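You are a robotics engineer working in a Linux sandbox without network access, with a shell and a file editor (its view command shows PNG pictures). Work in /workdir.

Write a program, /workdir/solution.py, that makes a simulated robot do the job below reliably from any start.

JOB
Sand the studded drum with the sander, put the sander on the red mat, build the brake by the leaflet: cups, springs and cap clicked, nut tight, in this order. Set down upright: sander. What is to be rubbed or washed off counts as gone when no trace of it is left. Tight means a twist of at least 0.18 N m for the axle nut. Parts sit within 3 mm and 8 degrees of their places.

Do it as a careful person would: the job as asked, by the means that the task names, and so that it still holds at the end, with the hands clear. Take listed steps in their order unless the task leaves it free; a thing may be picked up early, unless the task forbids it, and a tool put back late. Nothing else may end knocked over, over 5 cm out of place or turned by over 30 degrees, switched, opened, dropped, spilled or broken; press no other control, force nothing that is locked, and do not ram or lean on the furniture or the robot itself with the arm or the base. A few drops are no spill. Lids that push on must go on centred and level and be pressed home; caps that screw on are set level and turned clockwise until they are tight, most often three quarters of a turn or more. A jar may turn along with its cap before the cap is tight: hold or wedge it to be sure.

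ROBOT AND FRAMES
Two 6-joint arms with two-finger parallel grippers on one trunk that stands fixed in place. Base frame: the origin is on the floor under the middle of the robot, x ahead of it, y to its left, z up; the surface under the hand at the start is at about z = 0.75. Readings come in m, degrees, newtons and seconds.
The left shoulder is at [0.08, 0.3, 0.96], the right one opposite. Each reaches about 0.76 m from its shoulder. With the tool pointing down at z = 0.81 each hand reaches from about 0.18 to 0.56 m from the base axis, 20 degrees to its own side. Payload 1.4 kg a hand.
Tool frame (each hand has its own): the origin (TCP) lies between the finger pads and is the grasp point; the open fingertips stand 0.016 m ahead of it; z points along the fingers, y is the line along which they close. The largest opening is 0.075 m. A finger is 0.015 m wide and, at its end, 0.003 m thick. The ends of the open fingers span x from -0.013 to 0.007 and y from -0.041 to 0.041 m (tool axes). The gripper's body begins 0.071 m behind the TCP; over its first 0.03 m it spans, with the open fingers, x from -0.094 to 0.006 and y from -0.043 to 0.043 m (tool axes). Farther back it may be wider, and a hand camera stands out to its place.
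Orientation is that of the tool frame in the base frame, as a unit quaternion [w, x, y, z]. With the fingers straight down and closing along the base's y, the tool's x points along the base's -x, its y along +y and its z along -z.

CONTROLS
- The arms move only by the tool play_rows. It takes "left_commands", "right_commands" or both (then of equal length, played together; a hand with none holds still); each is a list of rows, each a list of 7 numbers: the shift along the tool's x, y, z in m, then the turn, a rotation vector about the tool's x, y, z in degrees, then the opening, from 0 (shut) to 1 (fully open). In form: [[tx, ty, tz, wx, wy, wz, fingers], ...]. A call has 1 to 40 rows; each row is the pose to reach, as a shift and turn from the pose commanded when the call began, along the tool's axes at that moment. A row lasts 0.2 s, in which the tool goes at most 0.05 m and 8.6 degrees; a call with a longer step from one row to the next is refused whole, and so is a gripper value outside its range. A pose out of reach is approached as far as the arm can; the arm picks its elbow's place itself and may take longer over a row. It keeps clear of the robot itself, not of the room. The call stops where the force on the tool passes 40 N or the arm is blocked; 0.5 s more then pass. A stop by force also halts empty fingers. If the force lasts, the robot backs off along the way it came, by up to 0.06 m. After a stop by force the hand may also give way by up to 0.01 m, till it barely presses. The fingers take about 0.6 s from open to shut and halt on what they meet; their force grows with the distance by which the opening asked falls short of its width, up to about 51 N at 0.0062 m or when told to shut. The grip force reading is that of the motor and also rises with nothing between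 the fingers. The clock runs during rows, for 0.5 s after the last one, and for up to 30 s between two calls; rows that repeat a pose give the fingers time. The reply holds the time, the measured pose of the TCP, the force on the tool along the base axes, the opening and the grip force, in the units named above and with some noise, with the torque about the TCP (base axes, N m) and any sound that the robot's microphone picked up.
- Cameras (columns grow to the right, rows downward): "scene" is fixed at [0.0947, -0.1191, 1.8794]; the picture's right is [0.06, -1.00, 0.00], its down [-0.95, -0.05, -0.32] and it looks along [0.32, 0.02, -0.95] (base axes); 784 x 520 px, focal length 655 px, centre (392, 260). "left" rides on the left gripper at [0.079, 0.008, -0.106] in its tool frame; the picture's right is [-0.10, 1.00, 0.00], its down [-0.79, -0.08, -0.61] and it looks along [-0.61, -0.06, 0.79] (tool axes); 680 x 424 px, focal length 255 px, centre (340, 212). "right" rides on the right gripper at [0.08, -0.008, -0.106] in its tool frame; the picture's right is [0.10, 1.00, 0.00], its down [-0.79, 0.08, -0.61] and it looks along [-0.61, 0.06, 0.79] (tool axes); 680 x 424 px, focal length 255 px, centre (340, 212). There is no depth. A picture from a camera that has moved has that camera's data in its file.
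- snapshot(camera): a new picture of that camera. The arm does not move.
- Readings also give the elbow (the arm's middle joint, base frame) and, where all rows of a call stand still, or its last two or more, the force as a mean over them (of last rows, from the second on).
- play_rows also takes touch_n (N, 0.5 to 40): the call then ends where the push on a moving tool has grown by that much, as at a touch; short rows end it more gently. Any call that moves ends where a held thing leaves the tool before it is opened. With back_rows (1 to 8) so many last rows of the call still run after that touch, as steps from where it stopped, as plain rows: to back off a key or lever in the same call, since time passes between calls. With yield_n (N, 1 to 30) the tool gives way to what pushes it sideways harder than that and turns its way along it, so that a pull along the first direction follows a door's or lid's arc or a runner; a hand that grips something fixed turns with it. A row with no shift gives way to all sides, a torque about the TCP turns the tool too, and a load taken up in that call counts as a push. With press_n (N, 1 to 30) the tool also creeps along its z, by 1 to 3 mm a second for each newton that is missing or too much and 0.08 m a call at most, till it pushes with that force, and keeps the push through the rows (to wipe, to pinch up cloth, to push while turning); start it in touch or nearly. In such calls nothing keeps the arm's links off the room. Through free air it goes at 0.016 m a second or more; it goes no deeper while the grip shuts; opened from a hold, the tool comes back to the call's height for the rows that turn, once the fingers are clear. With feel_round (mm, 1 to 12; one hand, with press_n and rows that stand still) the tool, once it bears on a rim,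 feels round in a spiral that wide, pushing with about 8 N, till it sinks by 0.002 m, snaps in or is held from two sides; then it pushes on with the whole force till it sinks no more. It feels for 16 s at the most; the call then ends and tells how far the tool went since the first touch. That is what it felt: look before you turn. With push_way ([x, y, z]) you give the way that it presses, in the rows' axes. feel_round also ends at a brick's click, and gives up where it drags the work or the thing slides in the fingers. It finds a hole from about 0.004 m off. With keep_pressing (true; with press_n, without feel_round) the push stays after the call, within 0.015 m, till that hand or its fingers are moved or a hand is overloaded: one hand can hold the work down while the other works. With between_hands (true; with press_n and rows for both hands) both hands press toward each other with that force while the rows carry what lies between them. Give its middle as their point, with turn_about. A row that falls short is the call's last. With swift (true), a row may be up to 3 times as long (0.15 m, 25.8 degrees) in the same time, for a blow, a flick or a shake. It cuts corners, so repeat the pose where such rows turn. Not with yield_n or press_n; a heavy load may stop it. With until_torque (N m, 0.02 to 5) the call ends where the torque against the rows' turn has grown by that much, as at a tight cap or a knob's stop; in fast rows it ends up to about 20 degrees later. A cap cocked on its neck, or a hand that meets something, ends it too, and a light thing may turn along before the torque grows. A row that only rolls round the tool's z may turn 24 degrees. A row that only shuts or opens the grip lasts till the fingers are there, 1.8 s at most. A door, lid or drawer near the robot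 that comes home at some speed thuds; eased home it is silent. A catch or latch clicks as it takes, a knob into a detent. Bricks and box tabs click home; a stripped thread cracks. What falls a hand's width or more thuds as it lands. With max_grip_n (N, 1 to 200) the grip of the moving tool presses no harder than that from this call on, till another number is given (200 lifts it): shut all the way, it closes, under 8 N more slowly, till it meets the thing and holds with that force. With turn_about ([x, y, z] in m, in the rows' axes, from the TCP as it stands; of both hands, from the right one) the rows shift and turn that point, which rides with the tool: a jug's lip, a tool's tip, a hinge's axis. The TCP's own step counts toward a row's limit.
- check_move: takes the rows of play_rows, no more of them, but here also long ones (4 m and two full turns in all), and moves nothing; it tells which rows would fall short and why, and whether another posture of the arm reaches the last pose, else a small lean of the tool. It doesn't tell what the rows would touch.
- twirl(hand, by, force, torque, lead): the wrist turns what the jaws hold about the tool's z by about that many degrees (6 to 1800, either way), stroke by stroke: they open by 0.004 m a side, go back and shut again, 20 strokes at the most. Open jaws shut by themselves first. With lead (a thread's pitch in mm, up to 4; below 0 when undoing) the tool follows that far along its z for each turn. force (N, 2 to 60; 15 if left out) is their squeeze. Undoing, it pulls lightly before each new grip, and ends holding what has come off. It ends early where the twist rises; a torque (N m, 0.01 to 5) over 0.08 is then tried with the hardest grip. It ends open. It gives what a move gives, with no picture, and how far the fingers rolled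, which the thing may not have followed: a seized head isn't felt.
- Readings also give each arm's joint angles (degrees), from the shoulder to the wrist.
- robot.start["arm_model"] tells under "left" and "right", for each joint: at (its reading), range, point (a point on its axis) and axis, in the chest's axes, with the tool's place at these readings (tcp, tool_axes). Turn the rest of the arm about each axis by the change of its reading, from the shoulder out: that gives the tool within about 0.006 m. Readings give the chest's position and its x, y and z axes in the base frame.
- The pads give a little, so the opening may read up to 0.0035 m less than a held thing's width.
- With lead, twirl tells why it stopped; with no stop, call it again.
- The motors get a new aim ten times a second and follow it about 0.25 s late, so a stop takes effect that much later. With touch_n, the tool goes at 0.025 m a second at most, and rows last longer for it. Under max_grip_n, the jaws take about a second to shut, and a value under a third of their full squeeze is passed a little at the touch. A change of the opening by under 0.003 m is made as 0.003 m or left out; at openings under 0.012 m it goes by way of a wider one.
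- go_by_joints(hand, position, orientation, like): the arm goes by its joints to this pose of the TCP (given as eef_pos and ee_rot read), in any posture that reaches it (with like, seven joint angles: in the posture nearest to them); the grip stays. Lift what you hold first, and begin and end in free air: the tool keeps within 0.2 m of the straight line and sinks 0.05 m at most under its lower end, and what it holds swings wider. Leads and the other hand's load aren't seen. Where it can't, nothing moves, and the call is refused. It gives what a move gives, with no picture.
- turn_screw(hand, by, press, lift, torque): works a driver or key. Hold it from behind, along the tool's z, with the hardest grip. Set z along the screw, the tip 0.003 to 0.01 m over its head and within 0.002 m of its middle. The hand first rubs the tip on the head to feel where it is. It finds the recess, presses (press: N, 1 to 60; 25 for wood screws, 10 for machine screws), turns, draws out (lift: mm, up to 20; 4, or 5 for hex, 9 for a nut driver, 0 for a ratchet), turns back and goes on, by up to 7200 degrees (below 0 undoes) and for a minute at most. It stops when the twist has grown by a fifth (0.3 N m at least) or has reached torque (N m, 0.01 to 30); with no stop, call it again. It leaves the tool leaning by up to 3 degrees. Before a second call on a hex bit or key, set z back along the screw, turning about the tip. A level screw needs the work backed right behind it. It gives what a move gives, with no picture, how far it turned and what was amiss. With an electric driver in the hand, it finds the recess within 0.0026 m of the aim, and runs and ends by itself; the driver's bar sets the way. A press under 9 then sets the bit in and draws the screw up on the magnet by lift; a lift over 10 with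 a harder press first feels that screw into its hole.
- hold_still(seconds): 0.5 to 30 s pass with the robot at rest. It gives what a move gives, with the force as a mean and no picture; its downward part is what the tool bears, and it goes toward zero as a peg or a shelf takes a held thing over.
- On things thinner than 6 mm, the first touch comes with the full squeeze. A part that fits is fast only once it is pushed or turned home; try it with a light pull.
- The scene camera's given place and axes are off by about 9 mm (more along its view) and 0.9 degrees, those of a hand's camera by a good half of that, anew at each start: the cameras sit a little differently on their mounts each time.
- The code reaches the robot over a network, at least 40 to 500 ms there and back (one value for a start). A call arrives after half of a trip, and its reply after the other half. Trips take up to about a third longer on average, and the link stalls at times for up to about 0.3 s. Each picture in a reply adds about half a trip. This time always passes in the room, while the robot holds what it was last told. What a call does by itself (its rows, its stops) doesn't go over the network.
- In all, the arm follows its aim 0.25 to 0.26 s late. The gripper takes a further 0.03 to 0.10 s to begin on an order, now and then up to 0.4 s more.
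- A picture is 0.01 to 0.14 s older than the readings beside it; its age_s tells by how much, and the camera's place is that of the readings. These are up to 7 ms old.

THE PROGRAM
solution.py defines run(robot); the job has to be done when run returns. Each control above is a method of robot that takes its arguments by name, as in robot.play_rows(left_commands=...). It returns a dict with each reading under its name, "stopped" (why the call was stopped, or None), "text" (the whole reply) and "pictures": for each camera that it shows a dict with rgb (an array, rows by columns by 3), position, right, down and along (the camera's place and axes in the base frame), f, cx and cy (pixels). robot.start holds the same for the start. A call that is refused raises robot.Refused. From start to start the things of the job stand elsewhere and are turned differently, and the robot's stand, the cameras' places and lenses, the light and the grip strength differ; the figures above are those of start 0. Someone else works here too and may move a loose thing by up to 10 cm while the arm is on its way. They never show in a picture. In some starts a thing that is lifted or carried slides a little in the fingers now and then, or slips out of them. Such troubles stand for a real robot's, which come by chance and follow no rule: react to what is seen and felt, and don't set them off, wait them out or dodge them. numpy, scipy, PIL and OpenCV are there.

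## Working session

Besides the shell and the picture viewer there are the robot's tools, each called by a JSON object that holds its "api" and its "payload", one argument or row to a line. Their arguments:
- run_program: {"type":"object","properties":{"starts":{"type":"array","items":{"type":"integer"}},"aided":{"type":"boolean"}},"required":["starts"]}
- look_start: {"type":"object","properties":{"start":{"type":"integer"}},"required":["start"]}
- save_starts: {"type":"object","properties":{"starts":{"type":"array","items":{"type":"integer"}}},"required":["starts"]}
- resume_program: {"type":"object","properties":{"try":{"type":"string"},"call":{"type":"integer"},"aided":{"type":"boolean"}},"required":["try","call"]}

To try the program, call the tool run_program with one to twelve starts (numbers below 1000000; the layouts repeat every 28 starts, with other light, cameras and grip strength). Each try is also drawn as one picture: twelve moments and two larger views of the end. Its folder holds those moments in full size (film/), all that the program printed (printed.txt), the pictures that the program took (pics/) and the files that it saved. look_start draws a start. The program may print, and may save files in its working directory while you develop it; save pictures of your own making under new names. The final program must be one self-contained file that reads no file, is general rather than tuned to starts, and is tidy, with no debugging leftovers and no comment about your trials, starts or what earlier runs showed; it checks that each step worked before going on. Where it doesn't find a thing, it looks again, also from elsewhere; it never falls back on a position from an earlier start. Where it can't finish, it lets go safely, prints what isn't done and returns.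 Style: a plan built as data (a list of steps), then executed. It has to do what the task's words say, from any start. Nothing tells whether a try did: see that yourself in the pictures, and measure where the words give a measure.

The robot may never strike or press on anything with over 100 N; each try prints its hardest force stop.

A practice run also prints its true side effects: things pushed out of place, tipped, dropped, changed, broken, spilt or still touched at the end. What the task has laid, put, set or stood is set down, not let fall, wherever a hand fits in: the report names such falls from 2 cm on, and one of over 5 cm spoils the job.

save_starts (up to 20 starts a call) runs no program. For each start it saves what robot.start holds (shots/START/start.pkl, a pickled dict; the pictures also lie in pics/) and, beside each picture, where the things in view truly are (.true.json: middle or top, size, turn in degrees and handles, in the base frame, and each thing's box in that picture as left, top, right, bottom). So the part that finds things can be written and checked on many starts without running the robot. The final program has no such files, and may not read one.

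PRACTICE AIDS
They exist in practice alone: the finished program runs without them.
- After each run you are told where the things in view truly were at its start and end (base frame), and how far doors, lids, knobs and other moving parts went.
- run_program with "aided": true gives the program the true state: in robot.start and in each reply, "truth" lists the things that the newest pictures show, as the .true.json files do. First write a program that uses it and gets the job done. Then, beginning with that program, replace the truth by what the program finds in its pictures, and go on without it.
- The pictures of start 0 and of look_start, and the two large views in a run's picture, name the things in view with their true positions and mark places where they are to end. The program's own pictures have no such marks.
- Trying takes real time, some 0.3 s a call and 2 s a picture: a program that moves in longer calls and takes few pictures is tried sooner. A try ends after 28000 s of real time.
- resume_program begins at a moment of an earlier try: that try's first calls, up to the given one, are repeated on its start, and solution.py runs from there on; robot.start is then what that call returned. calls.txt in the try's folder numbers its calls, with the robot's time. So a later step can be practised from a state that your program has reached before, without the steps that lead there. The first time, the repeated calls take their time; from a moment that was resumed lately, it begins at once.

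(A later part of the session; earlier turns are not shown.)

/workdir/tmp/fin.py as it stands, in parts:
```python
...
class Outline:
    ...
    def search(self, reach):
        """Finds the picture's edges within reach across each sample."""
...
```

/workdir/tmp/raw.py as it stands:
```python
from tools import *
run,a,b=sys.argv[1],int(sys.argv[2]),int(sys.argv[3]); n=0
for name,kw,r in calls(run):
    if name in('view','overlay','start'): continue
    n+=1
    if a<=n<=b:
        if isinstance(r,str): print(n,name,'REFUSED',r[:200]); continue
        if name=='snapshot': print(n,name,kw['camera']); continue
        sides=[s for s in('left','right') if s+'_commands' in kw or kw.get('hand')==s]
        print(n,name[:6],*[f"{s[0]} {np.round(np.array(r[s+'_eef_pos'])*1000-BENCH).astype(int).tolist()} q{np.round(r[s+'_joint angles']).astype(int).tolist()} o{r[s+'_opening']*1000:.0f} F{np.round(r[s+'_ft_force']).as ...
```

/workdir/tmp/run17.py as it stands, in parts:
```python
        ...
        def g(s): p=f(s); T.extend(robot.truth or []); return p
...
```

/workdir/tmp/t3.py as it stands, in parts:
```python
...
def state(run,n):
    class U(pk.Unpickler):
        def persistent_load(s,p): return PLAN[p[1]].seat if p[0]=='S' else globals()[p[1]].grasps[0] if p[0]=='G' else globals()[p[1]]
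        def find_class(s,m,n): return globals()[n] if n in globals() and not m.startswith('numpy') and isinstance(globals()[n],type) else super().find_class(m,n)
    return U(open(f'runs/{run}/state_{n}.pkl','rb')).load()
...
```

```bash
cd /workdir; tmp/lg 067_35 160 202 . 170 | grep -v moved | head -40; echo ...; tmp/lg 067_35 334 415 . 170 | grep -v "moved\|choose" | head -90
```

```text
[160] look r drum:0.59/212 f0.77 s2.2 
[160] tint [-99,-1,-16,-1,2,7,-99,-99] [0,20,36,36,36,36,0,0]
[160] saved before 2 160
[160] STEP 2 put the sander on the red mat t 265.6 cpu 50.9
[160] route sander 0.7 1 r1@[527 -228 142]:0.0 r1@[357 -274 5]:0.7
[162] look r red mat:0.80/106 f0.80 s1.5 
[164] look r sander:0.71/159 f0.71 s4.3 
[166] down [-1.1 -0.3 -0 ] [-1.1 -0.7 8.6]
[170] look r sander:0.71/159 f0.80 s1.8 
[170] saved before 3 170
[170] STEP 3 set the cylinder in its pocket t 265.6 cpu 52.0
[170] route cylinder 2.8 14 l40@[515 245 0]:1.9 l40@[599 68 46]:0.9
[173] look l cylinder:0.67/156 f0.82 s1.1 
[175] look l cylinder:0.68/161 f0.69 s2.0 
[178] took cylinder left off [-2.9 1.6 1.3 -0.3 -1 0.3] opening 21.0 [-1.8 -1.2 1 ]
[180] look l cylinder:0.69/107 f0.80 s1.8 
[180] route cylinder 0.9 1 l1@[516 242 34]:0.0 l1@[599 68 46]:0.9
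[182] look l plate:0.69/500 cylinder:0.69/107 f0.50 s3.5 
[188] look l plate:0.66/467 cylinder:0.72/108 f0.33 s2.9 
[192] sink [0 0.] 3.0 [0.8 0.4 0.6] [0 0.1 0.1] [-2.1 0.4 5.3] T[601,70,61]/89/12 
[192] level 46.8 []
[198] sink [-1 0.] 3.0 [-0.6 -0.5 -0.3] [-0.2 -0 0.1] [-3.3 0.4 4.8] T[601,70,61]/89/13 
[202] look l plate:0.70/539 cylinder:0.69/110 f0.63 s2.1 
[202] sits [-0 -0.7 0.4] 0.5 T[601,70,60]/90/14
[202] saved before 4 202
[202] STEP 4 lay the right shoe on its pins t 545.6 cpu 55.0
[202] route right shoe 1.5 1 l52@[450 161 14]:1.0 l52@[542 68 61]:0.5
...
[334] look l plate:0.62/469 cup:0.80/108 f0.67 s1.7 
[334] saved before 8 334
[334] STEP 8 click the far spring in t 732.5 cpu 69.7
[334] route spring 4.1 47 l942@[583 271 16]:2.4 l942@[579 69 67]:1.7
[336] look l spring:0.82/129 f0.78 s1.4 
[338] look l spring:0.79/130 f0.74 s1.6 
[341] took spring left off [0.2 -2 -1 0.3 -0.3 -0.3] opening 8.4 [-2.2 0.4 0.5]
[343] look l spring:0.80/65 f0.72 s1.7 
[343] route spring 2.0 1 l1@[586 268 53]:0.0 l1@[579 69 67]:2.0
[345] look l plate:0.64/397 spring:0.81/63 f0.72 s2.4 
[348] look l plate:0.66/346 spring:0.80/57 f0.68 s2.3 
[352] sink [0 0.] 3.0 [-1 3 -0.1] [0.5 0.1 0.3] [-0.5 0.3 4.9] T[581,73,62]/-89/1 
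[356] look l plate:0.64/397 spring:0.75/114 f0.74 s3.5 
[356] sits [-2.1 0 -2.2] 1.2 T[581,72,61]/-90/32
[358] look l plate:0.62/281 spring:0.82/39 f0.80 s3.4 
[360] look l plate:0.60/274 spring:0.81/19 f0.79 s3.1 
[367] on [-0.4 -0.9 3.5]
[368] bear 14 [-7.3 0 3.6] [-1.3 -2.6 -0.5]
[369] bear 20 [-0.8 0.1 4.5] [0.1 0.3 -0 ]
[370] bear 25 [6.8 0 2 ] [-0.1 -1.5 2.2]
[371] bear 30 stopped in row 7 (left hand): the arm was blocked (hand on s [-1.7 0.6 2.1] [-2.8 -5.9 1.8]
[375] look l plate:0.64/324 spring:0.79/100 f0.82 s4.2 
[375] sits [-3 0.9 -1.6] 0.7 T[581,72,61]/-90/33
[377] look l plate:0.59/290 spring:0.82/67 f0.81 s4.2 
[379] look l plate:0.62/284 spring:0.81/20 f0.80 s2.2 
[380] on [-0.3 0 4.8]
[381] bear 14 [-5.1 0.8 6.1] [-1.1 -2.5 -1.6]
[382] bear 20 [-7.8 0.1 0 ] [-0.3 1 -0.4]
[383] bear 25 [-6.8 0.6 2.6] [-1.5 -1.3 -1.6]
[384] bear 30 [3.6 -0.2 3.1] [-0.8 -1.3 -0.2]
[387] look l plate:0.64/353 spring:0.78/105 f0.80 s4.1 
[387] sits [-3 1 -1.6] 0.9 T[581,72,61]/-90/34
[389] look l plate:0.61/302 spring:0.81/80 f0.82 s3.8 
[391] look l plate:0.61/277 spring:0.82/19 f0.81 s2.2 
[394] on [-1 0.3 4.2]
[395] bear 14 [-5.4 0.9 3.8] [-0.8 -0.5 -1.2]
[396] bear 20 [7.3 0.1 2.1] [-1.4 -3.1 0.5]
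[397] bear 25 [-4.9 0.3 2.3] [-1.6 -3 -0.8]
[398] bear 30 [-2.9 -0.2 2.3] [-0.7 -1.2 0.4]
[401] look l plate:0.63/342 spring:0.77/106 f0.79 s4.3 
[401] sits [-2.8 0.8 -1.4] 1.0 T[582,71,61]/-90/33
[403] look l plate:0.59/301 spring:0.81/78 f0.78 s5.8 
[405] roll 144 1.3 0.0 T[582,71,61]/-90/33
[405] look l plate:0.63/283 spring:0.81/19 f0.78 s1.3 
[406] on [-0.1 -0.6 3.7]
[407] bear 14 [-3.4 1.8 5.9] [-1.8 -2.7 -1.1]
[408] bear 20 [4.4 2.3 5.5] [-1.1 -2.7 -0.2]
[409] bear 25 [-1 -1.5 1.5] [-1.5 -3.4 0.5]
[410] bear 30 stopped in row 7 (left hand): the arm was blocked (hand on s [-0.3 -0.1 1.6] [-2.1 -5.7 1 ]
[414] look l plate:0.65/312 spring:0.80/98 f0.79 s4.0 
[414] sits [-2.9 0.7 -1.4] 0.7 T[581,70,61]/-90/34
[414] FAILED click the far spring in the spring does not go home fit:2896 press_home:2891
```

```bash
cd /workdir; python tmp/ov.py 067_start35 180,182,188,202,345,348,356,375,401 "cols=3,size=420"; for r in runs/067* runs/064* runs/065*; do echo $r $(grep "sits" $r/log.txt | head -1 | cut -c1-100); done; sed -n 1,44p src/f_parts.py
```

```text
runs/067_start30 [187] sits [ 0.3 0.3 -0.1] 0.2 T[501, 120, 59]/-90/0
runs/067_start32 [283] sits [-0. -0.7 -0.5] 1.0 T[651, 120, 59]/-90/0
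runs/067_start33 [218] sits [ 0.2 -0.1 -0.2] 1.5 T[601, 20, 59]/-89/0
runs/067_start35 [202] sits [-0. -0.7 0.4] 0.5 T[601, 70, 60]/90/14
runs/067_start38 [434] sits [ 0.4 -0.1 -0.5] 0.6 T[551, 70, 59]/-89/0
runs/067_start40 [192] sits [ 0.4 0.5 -0. ] 0.3 T[551, 70, 59]/-90/0
runs/067_start42
runs/067_start43 [199] sits [ 0.1 0.3 -0.2] 0.4 T[551, 120, 59]/90/0
runs/064_start25 [89] sits True [0.3 0.8 0.3] T[582, 170, 63]/92/0
runs/065_start24 [350] sits [-0.1 0.5 -0.6] 0.1 T[545, 70, 91]/41/0
# ---------------------------------------------------------------------------------------------
# The things of the job. The plate's x points from the anchor pins to the cylinder's pocket.
# ---------------------------------------------------------------------------------------------

DECK, COLLAR_TOP, SHOULDER_TOP, SPINDLE_TOP = 45.3, 70.5, 137.9, 156.4
ANCHOR, HOLD_DOWN, SPRING_HOLE, POCKET = (-55.2, 16.1), (0.1, 56.45), (37.0, 43.3), 56.0
ANCHOR_TOP, HOLD_DOWN_TOP, SHOE_WEB, DRUM_FOOT = 66.4, 68.7, 59.3, 42.7

SPINDLE = lathe([(0, DECK, 0), (14, DECK, 1), (14, COLLAR_TOP, 1), (9.93, COLLAR_TOP, 0), (9.93, SHOULDER_TOP - 1, 1),
                 (8.93, SHOULDER_TOP, 1), (6.6, SHOULDER_TOP, 0), (6.6, SPINDLE_TOP - 1.5, 1), (5.1, SPINDLE_TOP, 1),
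                 (0, SPINDLE_TOP, 0)], GREY)
PLATE_SHAPE = joined(
    lathe([(0, 36.3, 0), (100.45, 36.3, 1), (100.45, 45.3, 1), (97.55, 45.3, 3), (97.55, 38.2, 0), (71.8, 38.2, 0),
           (71.8, DECK, 0), (0, DECK, 0)], OLIVE, 96, 3),
    SPINDLE,
    *(pin(4.92, DECK, ANCHOR_TOP, 2, GREY).placed(shift(ANCHOR[0], s * ANCHOR[1])) for s in (1, -1)),
    *(pin(2.24, DECK, HOLD_DOWN_TOP, 1, GREY).placed(shift(HOLD_DOWN[0], s * HOLD_DOWN[1])) for s in (1, -1)),
    unmatched(prism(box(-75, 75, -75, 75), 0, 11, RED)))

CYLINDER_BOOT = lathe([(0, 13.1, 0), (9.45, 13.1, 0), (9.45, 16.55, 1), (6.95, 18.95, 1), (0, 18.95, 0)], BLACK)
CYLINDER_SHAPE = joined(
    joined(lathe([(0, -13.1, 0), (9.8, -13.1, 2), (10.85, -12.1, 1), (10.85, 12.1, 1), (9.8, 13.1, 2), (0, 13.1, 0)], STEEL),
           CYLINDER_BOOT, CYLINDER_BOOT.placed(rx(180))).placed(shift(z=16) @ ry(90)),
    prism(box(-11.75, 11.75, -9.6, 9.6), 0, 10.1, STEEL, marks=(1, 2)))

# The right shoe about the plate's axis, with z = 0 in the middle of its web; the left one is the same turned over.
SHOE_SHAPE = joined(
    prism(np.r_[arc(66, 207.3, 333.7, 24), [(64.1, -20.3), (48.5, -20.3)], arc(45.3, 324.5, 215, 16),
                arc(10.4, 23.4, 203.9, 5, (-55, -15.7))], -1.4, 1.4, BLACK, [ring(5.37, 20, (-55, -15.7))], (1, 1), 1.5),
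    prism(np.r_[arc(68.5, 207.3, 333.7, 24), arc(66, 333.7, 207.3, 24)], -14, 14, BLACK, marks=(1, 1)),
    prism(np.r_[arc(71.9, 211.8, 329.5, 24), arc(68.5, 329.5, 211.8, 24)], -13.5, 13.5, CREAM, marks=(1, 3))
).placed(shift(-0.07, -0.88) @ rz(-0.49))

CUP_SHAPE = lathe([(2.75, 0, 0), (8.5, 0, 0), (8.5, 1.8, 1), (6.3, 1.8, 0), (6.3, 10.2, 0), (8.5, 10.2, 0), (8.5, 12, 3),
                   (2.75, 12, 3), (2.75, 0, 0)], BRASS, 48, 1.5)

# The spring about its coil's middle, hooks down.
SPRING_HOOK = rod((24, 0, 0.2), (42.6, 0, -5.05), 1.3, RED) + rod((42.6, 0, -5.05), (43.3, 0, -13), 1.3, RED)
SPRING_COIL = lathe([(0, -24, 0), (5.1, -24, 1), (5.1, 24, 1), (0, 24, 0)], RED).placed(ry(90))
SPRING_SHAPE = joined(SPRING_COIL, SPRING_HOOK, SPRING_HOOK.placed(rz(180)))
HOOK_LINE = np.array([(s * 43, 0, z) for s in (1, -1) for z in np.linspace(-5.5, -12, 5)])

BEARING_SHAPE = lathe([(10.1, 0, 0), (21, 0, 0), (21, 12, 3), (18.45, 12, 3), (18.45, 11.4, 0), (13.15, 11.4, 0),
                       (13.15, 12, 3), (10.1, 12, 3), (10.1, 0, 0)], STEEL)
```

View /workdir/tmp/m1.png

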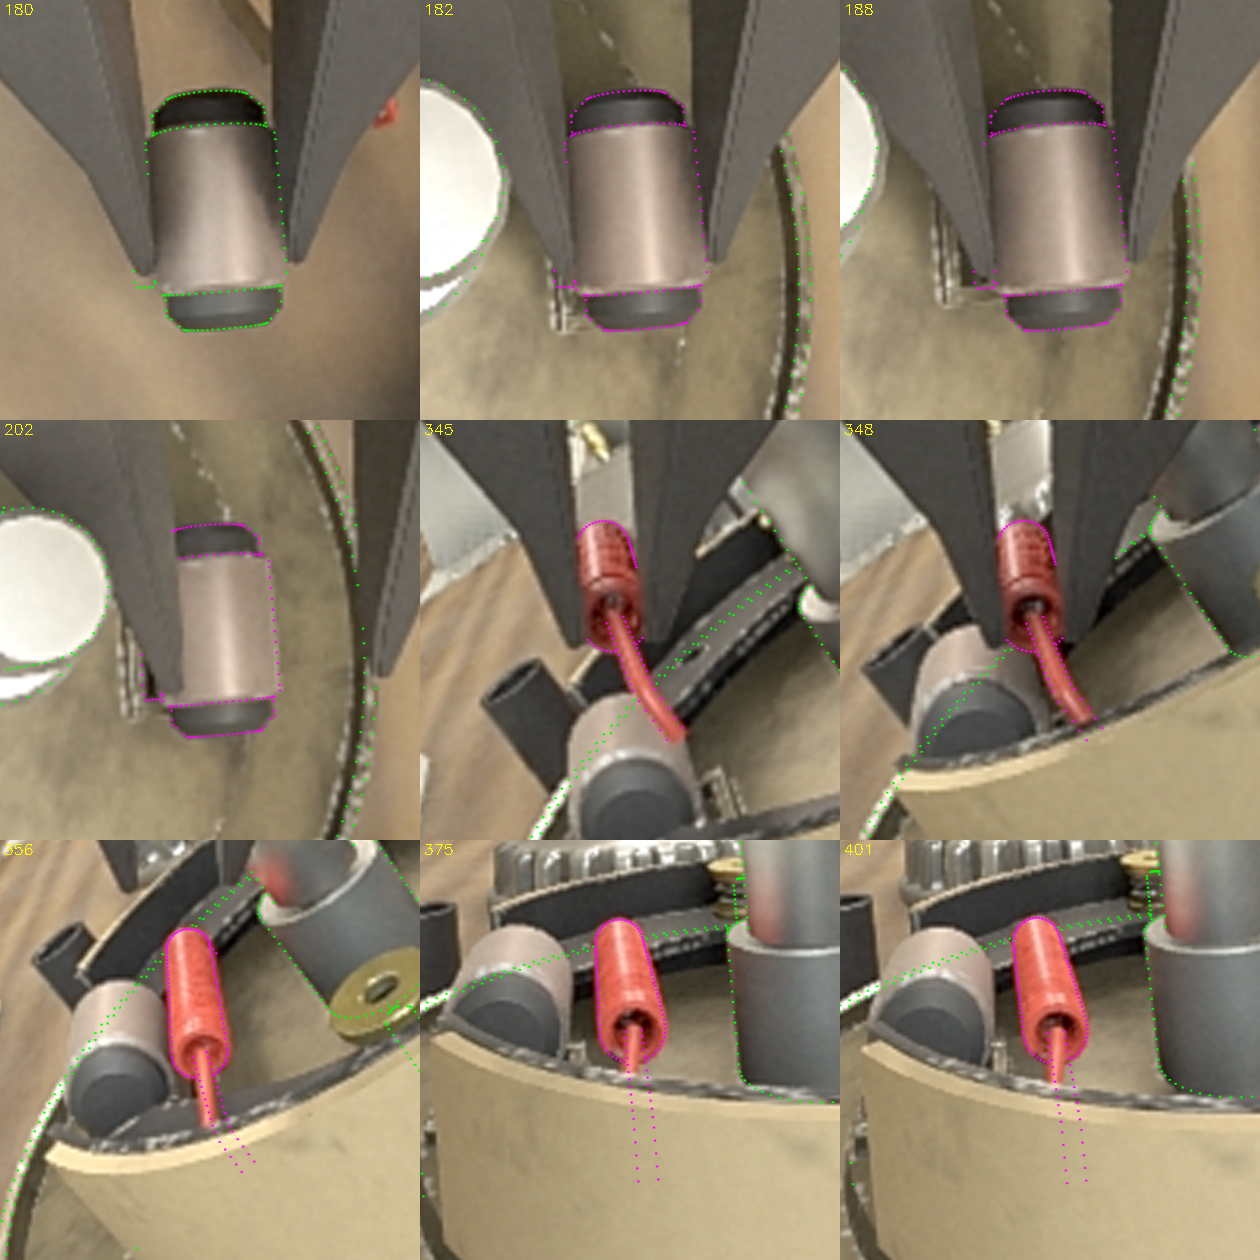

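```bash
cd /workdir; tmp/lg 067_35 414 582 "sits|HEARD|FAILED|route|choose" 130 | tail -22; for s in 30 32 33 38 40 43; do echo "== $s"; awk '/STEP 8/,/STEP 10/' runs/067_start$s/log.txt | grep -E "sits|HEARD|FAILED|sink|bear" | sed -E 's/\.0,/,/g; s/  */ /g; s/\[ /[/g; s/, /,/g' | cut -c1-120 | awk '/sink/{last=$0;n++;next} {if(n)print n"x",last; n=0; print}' | head -22; done
```

```text
[443] choose 4.6 left 126.0
[457] sits [-2.7 0.7 -1.2] 0.9 T[582,70,61]/-90/33
[457] choose 4.5 left 126.0
[472] sits [-2.9 0.7 -1.1] 1.2 T[581,69,61]/-90/33
[472] FAILED click the far spring in the spring does not go home fit:2896 press_home:2891
[475] sits [-2.9 0.2 -1.1] 1.3 T[581,69,61]/-90/33
[475] choose 4.6 left 126.0
[487] sits [-3 0.7 -1.3] 1.0 T[581,70,61]/-90/34
[487] choose 4.5 left 126.0
[501] sits [-2.9 0.6 -1.2] 0.9 T[581,69,61]/-90/33
[501] choose 4.5 left 126.0
[520] sits [-3.3 0.7 -1.2] 0.9 T[581,69,61]/-90/35
[520] choose 4.5 left 126.0
[536] sits [-3.4 0.7 -1.1] 1.5 T[581,69,61]/-90/35
[536] FAILED click the far spring in the spring does not go home fit:2896 press_home:2891
[539] sits [-3.3 1.5 -0.8] 1.7 T[581,69,61]/-90/35
[545] sits [-1.9 -0.5 -1 ] 25.7 T[581,69,61]/-90/35
[545] choose 6.9 right 118.7
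[566] sits [-0.8 0.5 -0.9] 13.7 T[581,71,61]/-90/14
[566] choose 5.6 right 119.0
[579] HEARD snap
[582] route spring 8.7 776 l942@[642 271 16]:2.2 l942@[596 173 17]:1.8 l948@[596 173 17]:1.3 l948@[505 69 67]:0.6
== 30
[350] look r bearing:0.78/204 f0.79 s1.3 
1x [380] sink [0. 0.] 3.0 [-3.4 1.2 0.9] [0.2 0. 0.4] [-0.1 0.7 4.7] T[479,120,63]/90/0 
[384] sits [-2.6 0.1 1.1] 1.1 T[479,120,63]/90/0
[395] bear 14 [2.1 -0.6 6.8] [2.2 -0.1 -1.2]
[396] bear 20 [-0.3 0.3 3.2] [1.8 -0.2 -1.2]
[397] bear 25 [0.8 -0.4 5.3] [1.3 -2.2 -2. ]
[398] bear 30 [4.8 -1. 4.7] [2.5 -0.7 -1.6]
[401] sits [1.3 0.4 -0.8] 1.5 T[481,120,61]/90/27
[410] bear 14 [5.3 -2.4 4.9] [1.7 -0.8 -2.2]
[411] bear 20 [-7. 1.1 3.8] [0.3 -2.1 -3. ]
[412] bear 25 [5.8 -1.4 4.2] [2. -0.6 -2.5]
[413] bear 30 [0.7 -0.2 5.6] [-0.4 -2. -3. ]
[416] sits [0.4 -0.1 -0.5] 47.8 T[482,120,61]/90/37
[422] sits [0.5 0. -0.2] 42.4 T[482,120,61]/90/37
[422] FAILED click the far spring in the spring sat askew fit:2896 press_home:2881 check_seat:2851
[437] look r bearing:0.78/204 f0.81 s1.2 
1x [462] sink [0. 0.] 3.0 [0.1 -0.3 1.5] [0. 0. -0.1] [-0.2 -0.8 4.6] T[482,120,63]/90/1 
[466] sits [-0.3 0. 1.3] 0.8 T[482,120,63]/87/0
[469] FAILED click the far spring in the left arm is too short fit:2896 press_home:2886 press:1930 go:954 line:951 joint
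[472] sits [0.6 0.5 1.2] 12.2 T[482,120,63]/87/0
[480] bear 14 [2.6 0.3 4.5] [-2.3 -4.5 -0.8]
[481] bear 20 [-5.7 -0.4 3. ] [-2.1 -1.6 -1.2]
== 32
[455] FAILED click the far spring in the spring was out of reach and has been drawn nearer fit:2895 insert:2858 fetch:17
[476] look l bearing:0.81/186 f0.83 s1.3 
1x [501] sink [0. 0.] 3.0 [-0.4 0.6 0.5] [-0. 0.3 -0. ] [-1.6 0.2 4.4] T[632,120,63]/90/0 
[505] sits [-0.3 -0.2 1. ] 0.2 T[632,120,63]/93/0
[514] HEARD snap
[514] bear 14 [-5.9 -0.4 2.5] [-1.4 -0.6 -2.4]
[530] look l bearing:0.81/204 f0.76 s1.7 
1x [560] sink [0. 0.] 3.0 [-0.2 0.7 1. ] [0.1 0.1 -0.1] [-2.9 -3.4 5.2] T[558,120,63]/90/1 
[561] HEARD snap
[561] bear 14 [-5.5 -5.4 3.5] [-0.9 -1.3 -1.6]
[566] STEP 10 slide the inner bearing down the spindle t 975.9 cpu 115.0
== 33
[391] look l bearing:0.81/199 f0.82 s1.0 
2x [426] sink [0. -1.] 3.0 [1. -1.2 2.3] [-0. -0.1 0.1] [-1.3 0.8 3.1] T[582,20,63]/90/0 
[430] sits [0.4 -0.5 1.5] 0.6 T[582,20,63]/90/0
[435] HEARD snap
[450] look l bearing:0.82/179 f0.77 s1.4 
[478] HEARD snap
1x [478] sink [0. 0.] 3.0 [-0.7 0.8 0.2] [-0.1 0.5 0.3] [-1.4 -0.1 6.8] T[508,20,62]/91/0 
[482] STEP 10 slide the inner bearing down the spindle t 993.1 cpu 115.4
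== 38
[620] look l bearing:0.82/184 f0.81 s1.5 
1x [645] sink [0. 0.] 3.0 [0. 0.7 0.1] [0.3 -0. -0.1] [-0.5 -0.1 4.4] T[532,70,63]/89/0 
[649] sits [-0.3 0.1 1. ] 0.1 T[532,70,63]/90/0
[655] HEARD snap
[676] look l bearing:0.81/204 f0.81 s1.4 
1x [707] sink [0. 0.] 3.0 [0.2 1.1 2.1] [-0.2 -0.3 0.2] [-1.5 0.5 5.1] T[458,70,63]/90/0 
[708] bear 14 [-4.5 1.5 8.8] [-0.1 -0.2 -1.1]
[709] HEARD snap
[709] bear 20 [-4.7 1.7 6.9] [-0.9 0.1 -2. ]
[714] STEP 10 slide the inner bearing down the spindle t 1266.8 cpu 118.0
== 40
[370] look l bearing:0.79/204 f0.80 s1.2 
1x [399] sink [0. 0.] 3.0 [0.1 1.4 -0.3] [0.2 -0. 0.3] [0.7 0.4 5.8] T[532,70,63]/91/0 
[403] sits [-0.3 0.2 1.2] 0.2 T[532,70,63]/93/0
[413] HEARD snap
[413] bear 14 [-4.2 1.7 4.1] [-0.7 0.1 -1.3]
[427] look l bearing:0.79/184 f0.74 s1.3 
1x [453] sink [0. 0.] 3.0 [0.7 -1.5 2.9] [-0.6 -0. -0.4] [-2.6 -3.5 4.8] T[458,71,63]/90/1 
[454] HEARD snap
[454] bear 14 [-3.1 -4.8 6.2] [-1.5 0.3 -1.6]
[459] STEP 10 slide the inner bearing down the spindle t 913.6 cpu 98.8
== 43
[356] look l bearing:0.82/170 f0.81 s1.2 
2x [388] sink [0. 0.] 3.0 [2.1 0.9 2.4] [0.2 -0.5 -0.1] [-3. -1.9 4. ] T[534,121,66]/90/5 
[392] sits [-0.1 -0. 1.1] 0.9 T[532,120,63]/89/0
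[397] FAILED click the far spring in the left arm is too short fit:2896 press_home:2886 press:1932 settle:963 joints_for
[400] sits [-0.9 0.3 9. ] 169.2 T[532,120,63]/89/0
[406] sits [-0.4 0.2 1.4] 4.1 T[532,120,63]/89/0
[417] HEARD snap
[435] look l bearing:0.80/204 f0.79 s1.7 
1x [465] sink [0. 0.] 3.0 [-1. 1.3 1.6] [0.1 0.4 0. ] [0.5 -0.4 5.9] T[458,120,63]/-90/2 
[466] HEARD snap
[466] bear 14 [-3.5 -4.5 6.1] [-0.8 -0.7 -1.6]
[471] STEP 10 slide the inner bearing down the spindle t 887.4 cpu 103.1
```

```bash
cd /workdir; for r in runs/05[5-9]* runs/06*; do [ -f $r/log.txt ] || continue; awk -v r=${r#runs/} '/STEP/{on=($3==3)} on&&/route cyl/{g=$6} on&&/took cyl/{t=$0; sub(/.*off/,"",t); sub(/opening.*/,"",t); k=g} on&&/sink/{if(t){print r,k,t,$NF; t=""}} on&&/sits/{print "     sits",$NF}' $r/log.txt; done | sed -E 's/  */ /g; s/@\[[0-9]*//' | awk '/sits/{printf " => %s",$2; next}{printf "\n%s",$0}' | sed -E 's/T\[[0-9, ]*//g' | cut -c1-130
```

```text
 => 59]/90/0 => 59]/90/0 => 59]/-90/0 => 59]/90/0 => 59]/-90/0 => 59]/90/0 => 59]/-90/0 => 59]/91/0 => 59]/-90/0 => 59]/90/0 => 61
```

```bash
cd /workdir; cat > tmp/cy.py <<'E'
import glob,re
for f in sorted(glob.glob('runs/0[4-9]*/log.txt')):
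    on=False; g=t=None; out=[]
    for l in open(f):
        if 'STEP' in l: on='cylinder' in l
        if not on: continue
        if 'route' in l and 'cylinder' in l: g=re.search(r' ([lr]\d+)@',l).group(1)
        if 'took' in l: t=re.search(r'off \[([^\]]*)\]',l).group(1).split()[:3]; k=int(g[1:]); k=(0,-12,12,-22,22,-35,35)[k//13%7],(-42,-30,-15,0,10,20,28,35,42,48,54,61,66)[k%13]; new=True
        m=re.search(r"T \('wheel.*\], \S+ (\d+)\)",l)
        if m and t and new and 'took' not in l: out.append(f"{k} y{t[1]} -> {m.group(1)}"); new=False
    if out: print(f[5:16],*out,sep=' | ')
E
python tmp/cy.py
```

```text
059_start0/ | (-12, -30) y1. -> 4 | (12, 0) y1.3 -> 4
060_start1/ | (12, 28) y-0.2 -> 2 | (12, 61) y-1.2 -> 1
060_start23 | (0, -15) y-1.4 -> 0
060_start24 | (-12, -30) y0.6 -> 2
060_start4/ | (12, 28) y0.2 -> 1 | (22, 66) y-1.6 -> 6
060_start5/ | (0, 35) y-0.7 -> 1 | (12, 61) y-1. -> 3
060_start7/ | (-22, -30) y2.9 -> 9
061_start10 | (0, 42) y0.4 -> 1 | (0, 54) y-0.7 -> 0 | (0, 54) y0.3 -> 1Traceback (most recent call last):
  File "/workdir/tmp/cy.py", line 8, in <module>
    if 'took' in l: t=re.search(r'off \[([^\]]*)\]',l).group(1).split()[:3]; k=int(g[1:]); k=(0,-12,12,-22,22,-35,35)[k//13%7],(-42,-30,-15,0,10,20,28,35,42,48,54,61,66)[k%13]; new=True
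                                                                                   ~^^^^
TypeError: 'NoneType' object is not subscriptable
```

```bash
cd /workdir; sed -i "s/if 'took' in l: t=/if 'took' in l and g: t=/" tmp/cy.py; python tmp/cy.py | tail -n +9; grep -n "53, 57" src/n_drum.py; grep -n "hold_still" src/g_hand.py
```

```text
061_start21 | (-22, 42) y1.6 -> 5 | (12, 61) y-1.5 -> 2
061_start23 | (0, -15) y-0.9 -> 1
061_start24 | (-12, -30) y0.1 -> 3
061_start25 | (-12, -30) y-0.1 -> 1
061_start27 | (-22, -30) y2. -> 8
061_start6/ | (0, 42) y0.9 -> 1 | (0, 28) y0.1 -> 1
067_start30 | (-12, -30) y-0.1 -> 2
067_start32 | (12, 28) y0.1 -> 2 | (22, 66) y-2.9 -> 9
067_start33 | (0, 35) y0.2 -> 1 | (12, 61) y-0.5 -> 2
067_start35 | (-22, -30) y1.6 -> 13
067_start38 | (0, 42) y-0.2 -> 0 | (-12, 42) y0.4 -> 6 | (0, 54) y-0. -> 2 | (0, 48) y0.1 -> 1 | (0, 54) y0.3 -> 1
067_start40 | (22, 0) y-2.4 -> 4 | (0, 35) y-0.3 -> 1
067_start43 | (0, 42) y-0.9 -> 1
8:                        for skew in (0, -10, 10, -20, 20) for pitch in (53, 57, 61, 66)])   # else the hands come too near each other
228:            return self.read(self.call(self.robot.hold_still, seconds=0.5)) if self.stays else self.play([aim])
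```

```bash
cd /workdir; sed -n 1,15p src/i_kinds.py; tmp/lg 067_35 643 812 "sits|FAILED|sink|took|route|again|perch|BAD" 135 | awk '/sink/{n++; if(n%3)next} {print}' | head -60; echo; tmp/lg 067_40 505 556 "sits|FAILED|sink|took|route|look" 135;  for s in 30 32 33 38 43; do awk '/STEP 10/,/STEP 12/' runs/067_start$s/log.txt | grep -E "sits|FAILED"| cut -c1-100; done
```

```text
# ---------------------------------------------------------------------------------------------
# Kinds of things, and the ways to take hold of them.
# ---------------------------------------------------------------------------------------------


@dataclass(eq=False)
class Grasp:
    pose: np.ndarray    # of the tool, in the thing's frame
    width: float
    cost: float = 0.0
    last: float = 0.0   # the further cost of fitting the thing with this grasp
    above: float = 0.0  # how far above its seat the thing has to be let go


@functools.cache
[643] look r plate:0.41/392 spring:0.80/132 f0.75 s3.2 BAD
[643] route bearing 4.4 97 l1@[599 179 0]:2.6 l1@[379 257 0]:0.3 r9@[379 257 0]:0.1 r9@[542 69 71]:-0.0
[659] took bearing left off [-13.4 2.3 -4.9 -1.2 -1.3 -1.8] opening 0.0 [-2.5 1.9 7.7]
[660] FAILED slide the inner bearing down the spindle the bearing is not where it should be fit:2895 insert:2858 fetch:1720 take:1668 g
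[669] look s plate:0.33/443 f0.33 s1.7 BAD
[669] again 0 bearing False 1.97 [587.6 170.3 6.4]
[669] perched False 1.96 [587.8 170.8 2.1 0.9 -0.5 0.3]
[669] route bearing 6.3 129 l1@[588 170 0]:4.5 l1@[379 257 0]:0.3 r9@[379 257 0]:0.1 r9@[542 69 71]:-0.0
[684] took bearing left off [-0.3 0.3 -3.8 0 0.1 -0 ] opening 40.9 [-2 -0.1 2.2]
[686] route bearing 2.4 1 l1@[590 174 19]:0.0 l1@[542 69 71]:2.4
[701] FAILED slide the inner bearing down the spindle the bearing does not go in fit:2895 insert:2860 run:1880 enter:1849
[703] route bearing 4.8 1 l0@[549 72 170]:4.5 l0@[379 257 0]:0.3
[714] route bearing -0.1 1 r9@[319 175 0]:-0.1 r9@[541 70 71]:-0.0
[722] took bearing right off [-0.8 -0.7 0.3 -0 -0.1 0.2] opening 40.8 [0.2 -0.3 2 ]
[724] route bearing -0.0 1 r1@[317 173 31]:0.0 r1@[541 70 71]:-0.0
[733] sink [0 0.] 3.0 [0.9 0.7 64 ] [0.2 -0.4 -0.1] [-3.7 -2.3 9.3] T[545,70,140]/70/6 
[741] sink [0.2 0.7] 6.0 [0.1 1 61.8] [0.1 -0.3 0.1] [-3.1 -4 9.1] T[545,70,139]/70/6 
[744] sink [0.2 0.3] 15.0 [0.6 0.7 60.7] [0.2 -0.4 -0.2] [-5.7 -4.4 9.7] T[545,70,138]/70/6 
[747] sink [0.3 0.5] 24.0 [0.8 0.5 58.8] [-0.3 0.3 -0 ] [-4.4 -3.5 8.2] T[545,70,136]/70/4 
[750] sink [0.2 -0.4] 30.0 [1 -0 26.5] [0.6 -1.1 -0.2] [-12.1 -8.2 5.7] T[545,70,103]/69/2 stopped in row 6 (right hand): the arm w
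[753] sink [-0.2 -0.1] 30.0 [-0.1 -0.1 0.5] [0.6 -1 -0 ] [-12.3 -9.2 8.5] T[545,70,77]/69/1 stopped in row 6 (right hand): the arm w
[760] look r plate:0.41/326 bearing:0.73/146 f0.76 s4.2 BAD
[766] sits [-0.5 -0.1 0.4] 0.7 T[545,70,77]/69/1
[766] route spacer 0.4 8 r9@[660 -100 0]:0.4 r9@[541 70 83]:-0.0
[776] took spacer right off [1 0.6 0.4 -0.1 0.1 0.1] opening 26.0 [0.8 0.1 1.4]
[778] route spacer -0.0 1 r1@[645 -107 32]:0.0 r1@[541 70 83]:-0.0
[792] sink [0.6 0.5] 3.0 [1 1 29.3] [-0.2 0.4 -0.1] [2.5 1.5 1.9] T[545,70,133]/108/1 
[795] sink [0.6 0.7] 3.0 [1.8 1.5 0.9] [0.2 -0.4 0 ] [3.7 3.4 3.4] T[545,70,106]/108/1 
[801] look r plate:0.38/125 spacer:0.55/126 f0.71 s3.0 BAD
[807] sits [-0.2 -1.7 -2.1] 12.7 T[545,70,105]/107/1
[807] FAILED slide the spacer down the spindle the spacer sat askew fit:2896 check_seat:2851
[809] route spacer -0.1 1 l9@[539 64 81]:-0.0 l9@[541 70 83]:-0.1
[812] look l spacer:0.30/96 f0.82 s1.7 BAD
[812] FAILED slide the spacer down the spindle the spacer is not where it should be fit:2895 insert:2858 fetch:1720 take:1668 grip:1641

[509] look l plate:0.67/263 spacer:0.70/151 f0.81 s2.5 
[510] sink [0 0.] 3.0 [-1.4 1 42.6] [0.6 0.8 -0.3] [0.8 -0.7 -0.1] T[495,70,146]/-166/1 
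[511] sink [-0.8 0.6] 3.0 [-1.7 0.7 25.9] [0.1 0.3 -0.2] [3 -1.6 -0.5] T[495,70,128]/-166/1 
[512] sink [-1 0.4] 3.0 [-1.7 1.2 4.7] [0.3 0.5 0.1] [1.4 -1.5 0.4] T[495,70,108]/-166/1 
[513] sink [-1 0.7] 3.0 [-1.4 0.4 0.3] [0.2 0.3 -0.2] [0 0.2 9.8] T[495,70,105]/-166/0 
[514] sink [-0.9 0.2] 6.0 [-1.7 1 -0 ] [0.2 0.1 -0 ] [-2.4 0.6 6.3] T[495,70,105]/-166/0 
[515] look l plate:0.63/271 spacer:0.47/116 f0.77 s4.2 
[519] look l plate:0.63/296 spacer:0.39/117 f0.80 s5.0 BAD
[521] look l plate:0.70/308 spacer:0.57/82 f0.79 s3.0 
[523] look l plate:0.54/213 spacer:0.52/123 f0.81 s2.7 
[525] look l plate:0.65/308 spacer:0.46/109 f0.79 s3.0 
[525] sits [-2.5 2.4 -1.6] 9.1 T[495,70,105]/-166/0
[525] FAILED slide the spacer down the spindle the spacer sat askew fit:2896 check_seat:2851
[527] route spacer -0.3 1 l12@[480 79 82]:-0.1 l12@[485 74 83]:-0.1
[529] look l spacer:0.50/116 f0.82 s2.6 
[531] look l spacer:0.62/78 f0.82 s2.6 
[535] took spacer left off [-0.1 -0.5 -0 -0.1 -0.1 0.6] opening 26.4 [-1.7 0.8 -0.1]
[537] look l spacer:0.79/68 f0.83 s2.9 
[537] route spacer -0.1 1 l1@[484 77 119]:0.0 l1@[485 74 83]:-0.1
[539] look l plate:0.43/112 spacer:0.81/66 f0.81 s1.8 
[545] look l plate:0.47/89 spacer:0.77/65 f0.83 s1.1 
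[546] sink [0 0.] 3.0 [-0.3 -0.2 45.2] [0.2 0.5 -0.1] [2.5 -0.8 0.8] T[495,70,149]/-167/0 
[547] sink [-0.2 -0.1] 3.0 [-0.5 -0.9 27.9] [0.2 0.2 -0 ] [2.9 -2.4 1.7] T[495,70,132]/-167/0 
[548] sink [-0.3 -0.5] 3.0 [-0.9 -1.1 10.7] [0.1 0.4 -0.1] [2.7 -2.1 2.1] T[495,70,115]/-167/0 
[549] sink [-0.5 -0.6] 3.0 [-0.3 -0.4 -0.8] [0.1 0.1 0.1] [-0.4 0 6.5] T[495,70,105]/-167/0 
[550] sink [-0.2 -0.3] 3.0 [-0.6 -0.9 -0.5] [-0.3 -0.2 -0.2] [-1.6 0.8 5.8] T[495,70,105]/-167/1 
[551] sink [-0.4 -0.6] 6.0 [-0.4 -0.8 -0.3] [-0 0.1 -0.2] [-2.1 0.9 3.9] T[495,70,105]/-167/0 
[552] look l plate:0.55/262 spacer:0.77/45 f0.83 s3.3 
[556] look l plate:0.48/130 spacer:0.72/116 f0.78 s2.7 
[556] sits [-0.1 -0.1 0.6] 0.5 T[495,70,105]/-167/0
[790] FAILED slide the inner bearing down the spindle the bearing does not go in fit:2895 insert:286
[836] sits [-0.9 -0.5  0.7] 0.2 T[445, 120, 77]/40/1
[866] sits [ 0.8 -0.  -1.3] 0.1 T[445, 120, 105]/56/0
[605] sits [-1.   0.5  0.8] 0.4 T[595, 120, 77]/-166/0
[634] sits [-0.3  0.3  0.6] 0.5 T[595, 120, 105]/-115/0
[521] sits [-0.3  0.2  0.3] 0.4 T[545, 20, 77]/168/0
[561] sits [0.5 0.1 0.8] 0.5 T[545, 20, 105]/51/0
[752] sits [-0.4 -0.   0.5] 0.3 T[495, 70, 77]/81/0
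[784] sits [-0.  -0.3  0.4] 1.5 T[495, 70, 105]/-122/0
[511] sits [-0.6 -0.3  0.4] 1.3 T[495, 120, 77]/-107/1
[542] sits [-0.1  0.1  1.2] 1.0 T[495, 120, 105]/64/0
```

```bash
cd /workdir; tmp/lg 067_35 630 703 . 150 | grep -v "choose" | head -60; python tmp/ov.py 067_start35 643,648,650,669,688,760,801,803,805,807 "cols=5,size=250"
```

```text
[630] look r plate:0.42/398 spring:0.78/91 f0.68 s2.1 BAD
[630] look r spring:0.79/94 plate:0.42/398 f0.68 s2.1 BAD
[634] look r plate:0.43/374 spring:0.81/92 f0.62 s1.9 
[637] sink [0 0.] 3.0 [-0.1 -1.2 2 ] [-0.2 -0.1 -0.2] [-0.8 0.2 5.1] T[508,70,63]/90/0 
[638] HEARD snap
[638] bear 14 [-3 -1.7 7.2] [-0.8 -0.4 -2.2]
[643] roll 150 1.7 1.1 T[508,70,62]/90/0
[643] look r plate:0.41/392 spring:0.80/132 f0.75 s3.2 BAD
[643] saved before 10 643
[643] STEP 10 slide the inner bearing down the spindle t 1112.8 cpu 112.3
[643] route bearing 4.4 97 l1@[599 179 0]:2.6 l1@[379 257 0]:0.3 r9@[379 257 0]:0.1 r9@[542 69 71]:-0.0
[644] moved r 35 0.6 4.1
[645] moved l 28 0.4 5.1
[646] look l bearing:0.84/192 f0.80 s0.9 
[648] look l bearing:0.84/192 f0.69 s3.8 
[659] took bearing left off [-13.4 2.3 -4.9 -1.2 -1.3 -1.8] opening 0.0 [-2.5 1.9 7.7]
[660] FAILED slide the inner bearing down the spindle the bearing is not where it should be fit:2895 insert:2858 fetch:1720 take:1668 grip:1644
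[662] NARROW -2.8 [0.6 20 ]
[664] moved l 52 2.9 22.9
[665] look l plate:0.63/382 f0.53 s1.8 
[666] moved l 12 3.4 37.7
[667] look l plate:0.60/316 f0.83 s4.9 
[668] moved l 25 2.9 19.3
[669] look s plate:0.33/443 f0.33 s1.7 BAD
[669] again 0 bearing False 1.97 [587.6 170.3 6.4]
[669] perched False 1.96 [587.8 170.8 2.1 0.9 -0.5 0.3]
[669] route bearing 6.3 129 l1@[588 170 0]:4.5 l1@[379 257 0]:0.3 r9@[379 257 0]:0.1 r9@[542 69 71]:-0.0
[670] moved l 28 2.7 29.1
[671] look l bearing:0.82/119 f0.81 s0.8 
[673] look l bearing:0.82/115 f0.81 s4.1 
[684] took bearing left off [-0.3 0.3 -3.8 0 0.1 -0 ] opening 40.9 [-2 -0.1 2.2]
[686] look l bearing:0.84/164 f0.77 s1.9 
[686] route bearing 2.4 1 l1@[590 174 19]:0.0 l1@[542 69 71]:2.4
[686] NARROW -8.4 [-100 14.4]
[687] moved l 14 3.7 33.5
[688] look l plate:0.70/476 bearing:0.83/182 f0.64 s7.8 
[694] look l plate:0.68/458 bearing:0.83/182 f0.69 s6.9 
[699] sink [0 0.] 3.0 [17.9 16.2 70.7] [1.2 -3.5 1.8] [3.9 10.4 11.2] T[565,90,146]/115/5 
[701] FAILED slide the inner bearing down the spindle the bearing does not go in fit:2895 insert:2860 run:1880 enter:1849
[703] route bearing 4.8 1 l0@[549 72 170]:4.5 l0@[379 257 0]:0.3
```

View /workdir/tmp/m1.png

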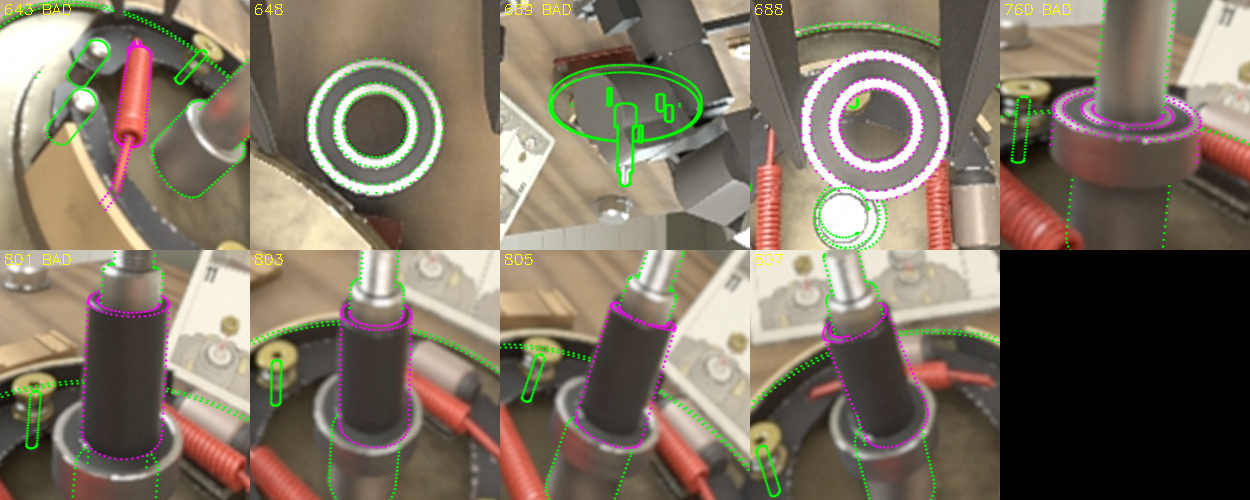

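```bash
cd /workdir; python tmp/raw.py 067_start35 644 670 | cut -c1-200; cat > tmp/t7.py <<'E'
from t3 import *
for run in ('067_start35','067_start32','067_start33','067_start43'):
    for f in sorted(glob.glob(f'runs/{run}/state_*.pkl'),key=lambda f:int(f.split('_')[-1][:-4]))[::3]:
        c=state(run,f.split('_')[-1][:-4]); print(run,f[-8:],*[h.bias.round(1) for h in c.hands])
E
python tmp/t7.py; ls runs/067_start35/pics | sed -n '/66[0-9]/p'
```

```text
644 play_r r [268, -589, 222] q[-54, 0, 0, 108, 41, 92, 3] o14 F[1, -2, 1]  
645 play_r l [604, 189, 78] q[-1, 63, 0, 55, 54, 59, 108] o74 F[-4, -1, 0]  
646 snapshot left
647 play_r l [602, 187, 61] q[-1, 64, 0, 57, 50, 58, 109] o54 F[-1, 4, 5]  
648 snapshot left
649 play_r l [602, 188, 60] q[-1, 64, 0, 58, 50, 58, 109] o54 F[-4, 4, 7]  
650 play_r l [602, 188, 60] q[-1, 64, 0, 58, 50, 58, 109] o54 F[-4, 4, 7]  
651 play_r l [603, 188, 59] q[-1, 64, 0, 57, 50, 58, 109] o54 F[-5, 3, 8]  
652 play_r l [602, 189, 57] q[-2, 65, 0, 58, 49, 55, 109] o54 F[-6, 6, 12]  
653 play_r l [602, 189, 57] q[-2, 65, 0, 58, 49, 54, 108] o54 F[-8, 6, 15]  
654 play_r l [602, 188, 57] q[-2, 65, 0, 58, 49, 54, 108] o54 F[-5, 8, 15]  
655 play_r l [602, 188, 56] q[-2, 65, 0, 58, 48, 54, 108] o54 F[-7, 9, 17]  
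656 play_r l [602, 188, 56] q[-2, 65, 0, 58, 48, 54, 108] o54 F[-7, 8, 17]  
657 play_r l [602, 188, 56] q[-2, 65, 0, 58, 48, 54, 108] o54 F[-9, 9, 18]  
658 play_r l [602, 187, 55] q[-2, 66, 0, 58, 49, 54, 108] o54 F[-10, 11, 18]  
659 play_r l [606, 173, 26] q[0, 68, 0, 58, 43, 58, 109] o0 F[-2, 2, 8]  
660 play_r l [616, 180, 27] q[0, 68, 0, 58, 41, 59, 110] o54 F[-2, 4, 8]  
661 play_r l [617, 179, 27] q[0, 68, 0, 58, 41, 59, 110] o54 F[-6, 9, 12]  
662 play_r l [615, 176, 34] q[1, 66, 0, 59, 42, 62, 110] o54 F[4, 1, -2]  
663 play_r l [548, 168, 251] q[19, 49, 0, 30, 78, 95, -25] o75 F[-5, 2, -3]  
664 play_r l [541, 155, 111] q[22, 42, 0, 76, 38, 98, -33] o75 F[4, -1, 0]  
665 snapshot left
666 play_r l [562, 204, 107] q[4, 52, 0, 60, 50, 75, 23] o75 F[-4, -1, -1]  
667 snapshot left
668 play_r l [273, 587, 203] q[-53, 4, 0, 108, 41, 91, 3] o75 F[2, 2, 1]  
669 snapshot scene
670 play_r l [589, 169, 22] q[1, 82, 0, 27, 71, 60, 92] o75 F[3, 2, 1]  
067_start35 e_99.pkl [0. 0. 0. 0. 0. 0.] [0. 0. 0. 0. 0. 0.]
067_start35 _202.pkl [ 0.  -0.4 -0.5 -0.6 -0.4 -0.1] [ 0.1  0.  -0.1 -0.3  0.   0.1]
067_start35 _299.pkl [-0.1 -0.2 -0.2 -0.7  0.1 -0.1] [ 0.1 -0.1 -0.2 -0.2  0.2  0.2]
067_start35 _643.pkl [-0.4  0.  -0.1  0.2  0.3  0.1] [ 0.1  0.1 -0.1 -0.4  0.2 -0. ]
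067_start32 _102.pkl [0. 0. 0. 0. 0. 0.] [0. 0. 0. 0. 0. 0.]
067_start32 _283.pkl [ 0.  -0.6  0.1 -0.3 -0.2 -0.2] [-0.1  0.1 -0.1 -0.2 -0.1 -0.2]
067_start32 _403.pkl [ 0.1 -0.2 -0.2 -0.1  0.1 -0. ] [-0.1  0.1 -0.1 -0.2 -0.1 -0.2]
067_start32 _566.pkl [ 0.1 -0.1 -0.2 -0.1  0.   0.1] [ 0.2  0.2 -0.4 -0.  -0.1 -0.1]
067_start32 _921.pkl [ 0.   0.1 -0.2 -0.3  0.1  0.1] [ 0.1  0.   0.2 -0.3  0.3  0.2]
067_start32 1015.pkl [ 0.  -0.4  0.2 -0.5 -0.   0.1] [ 0.1  0.   0.2 -0.3  0.3  0.2]
067_start33 e_73.pkl [0. 0. 0. 0. 0. 0.] [0. 0. 0. 0. 0. 0.]
067_start33 _218.pkl [ 0.  -0.7 -0.3 -0.9 -0.3 -0.2] [-0.   0.  -0.  -0.4  0.   0.1]
067_start33 _309.pkl [ 0.   0.2 -0.  -0.4  0.3 -0.2] [-0.   0.  -0.  -0.4  0.   0.1]
067_start33 _482.pkl [-0.1  0.2 -0.4  0.   0.2 -0.3] [ 0.  -0.1 -0.  -0.4  0.   0.1]
067_start33 _816.pkl [ 0.1  0.2 -0.   0.5  0.1 -0.3] [ 0.1 -0.1  0.  -0.4 -0.   0.2]
067_start33 _950.pkl [-0.3  0.7 -1.4  0.4 -0.2  0.1] [ 0.1 -0.4 -0.1 -0.6  0.3  0.2]
067_start43 e_69.pkl [0. 0. 0. 0. 0. 0.] [0. 0. 0. 0. 0. 0.]
067_start43 _199.pkl [-0.  -0.  -0.5 -0.1 -0.2 -0.1] [ 0.1  0.  -0.1 -0.2 -0.  -0. ]
067_start43 _302.pkl [-0.  -0.2  0.3 -0.4 -0.1 -0.1] [ 0.1  0.  -0.1 -0.2 -0.  -0. ]
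067_start43 _471.pkl [ 0.1 -0.8  0.2 -0.2 -0.1  0.1] [ 0.  -0.1 -0.4  0.1  0.   0. ]
067_start43 _784.pkl [ 0.1 -0.2 -0.1 -0.1 -0.  -0.1] [ 0.1  0.4 -0.2  0.3  0.2  0.1]
067_start43 _911.pkl [ 0.  -0.1  0.1 -0.3 -0.  -0. ] [ 0.1  1.2 -0.6 -0.1  0.1  0. ]
661_left.json
661_left.png
664_right.json
664_right.png
666_right.json
666_right.png
```

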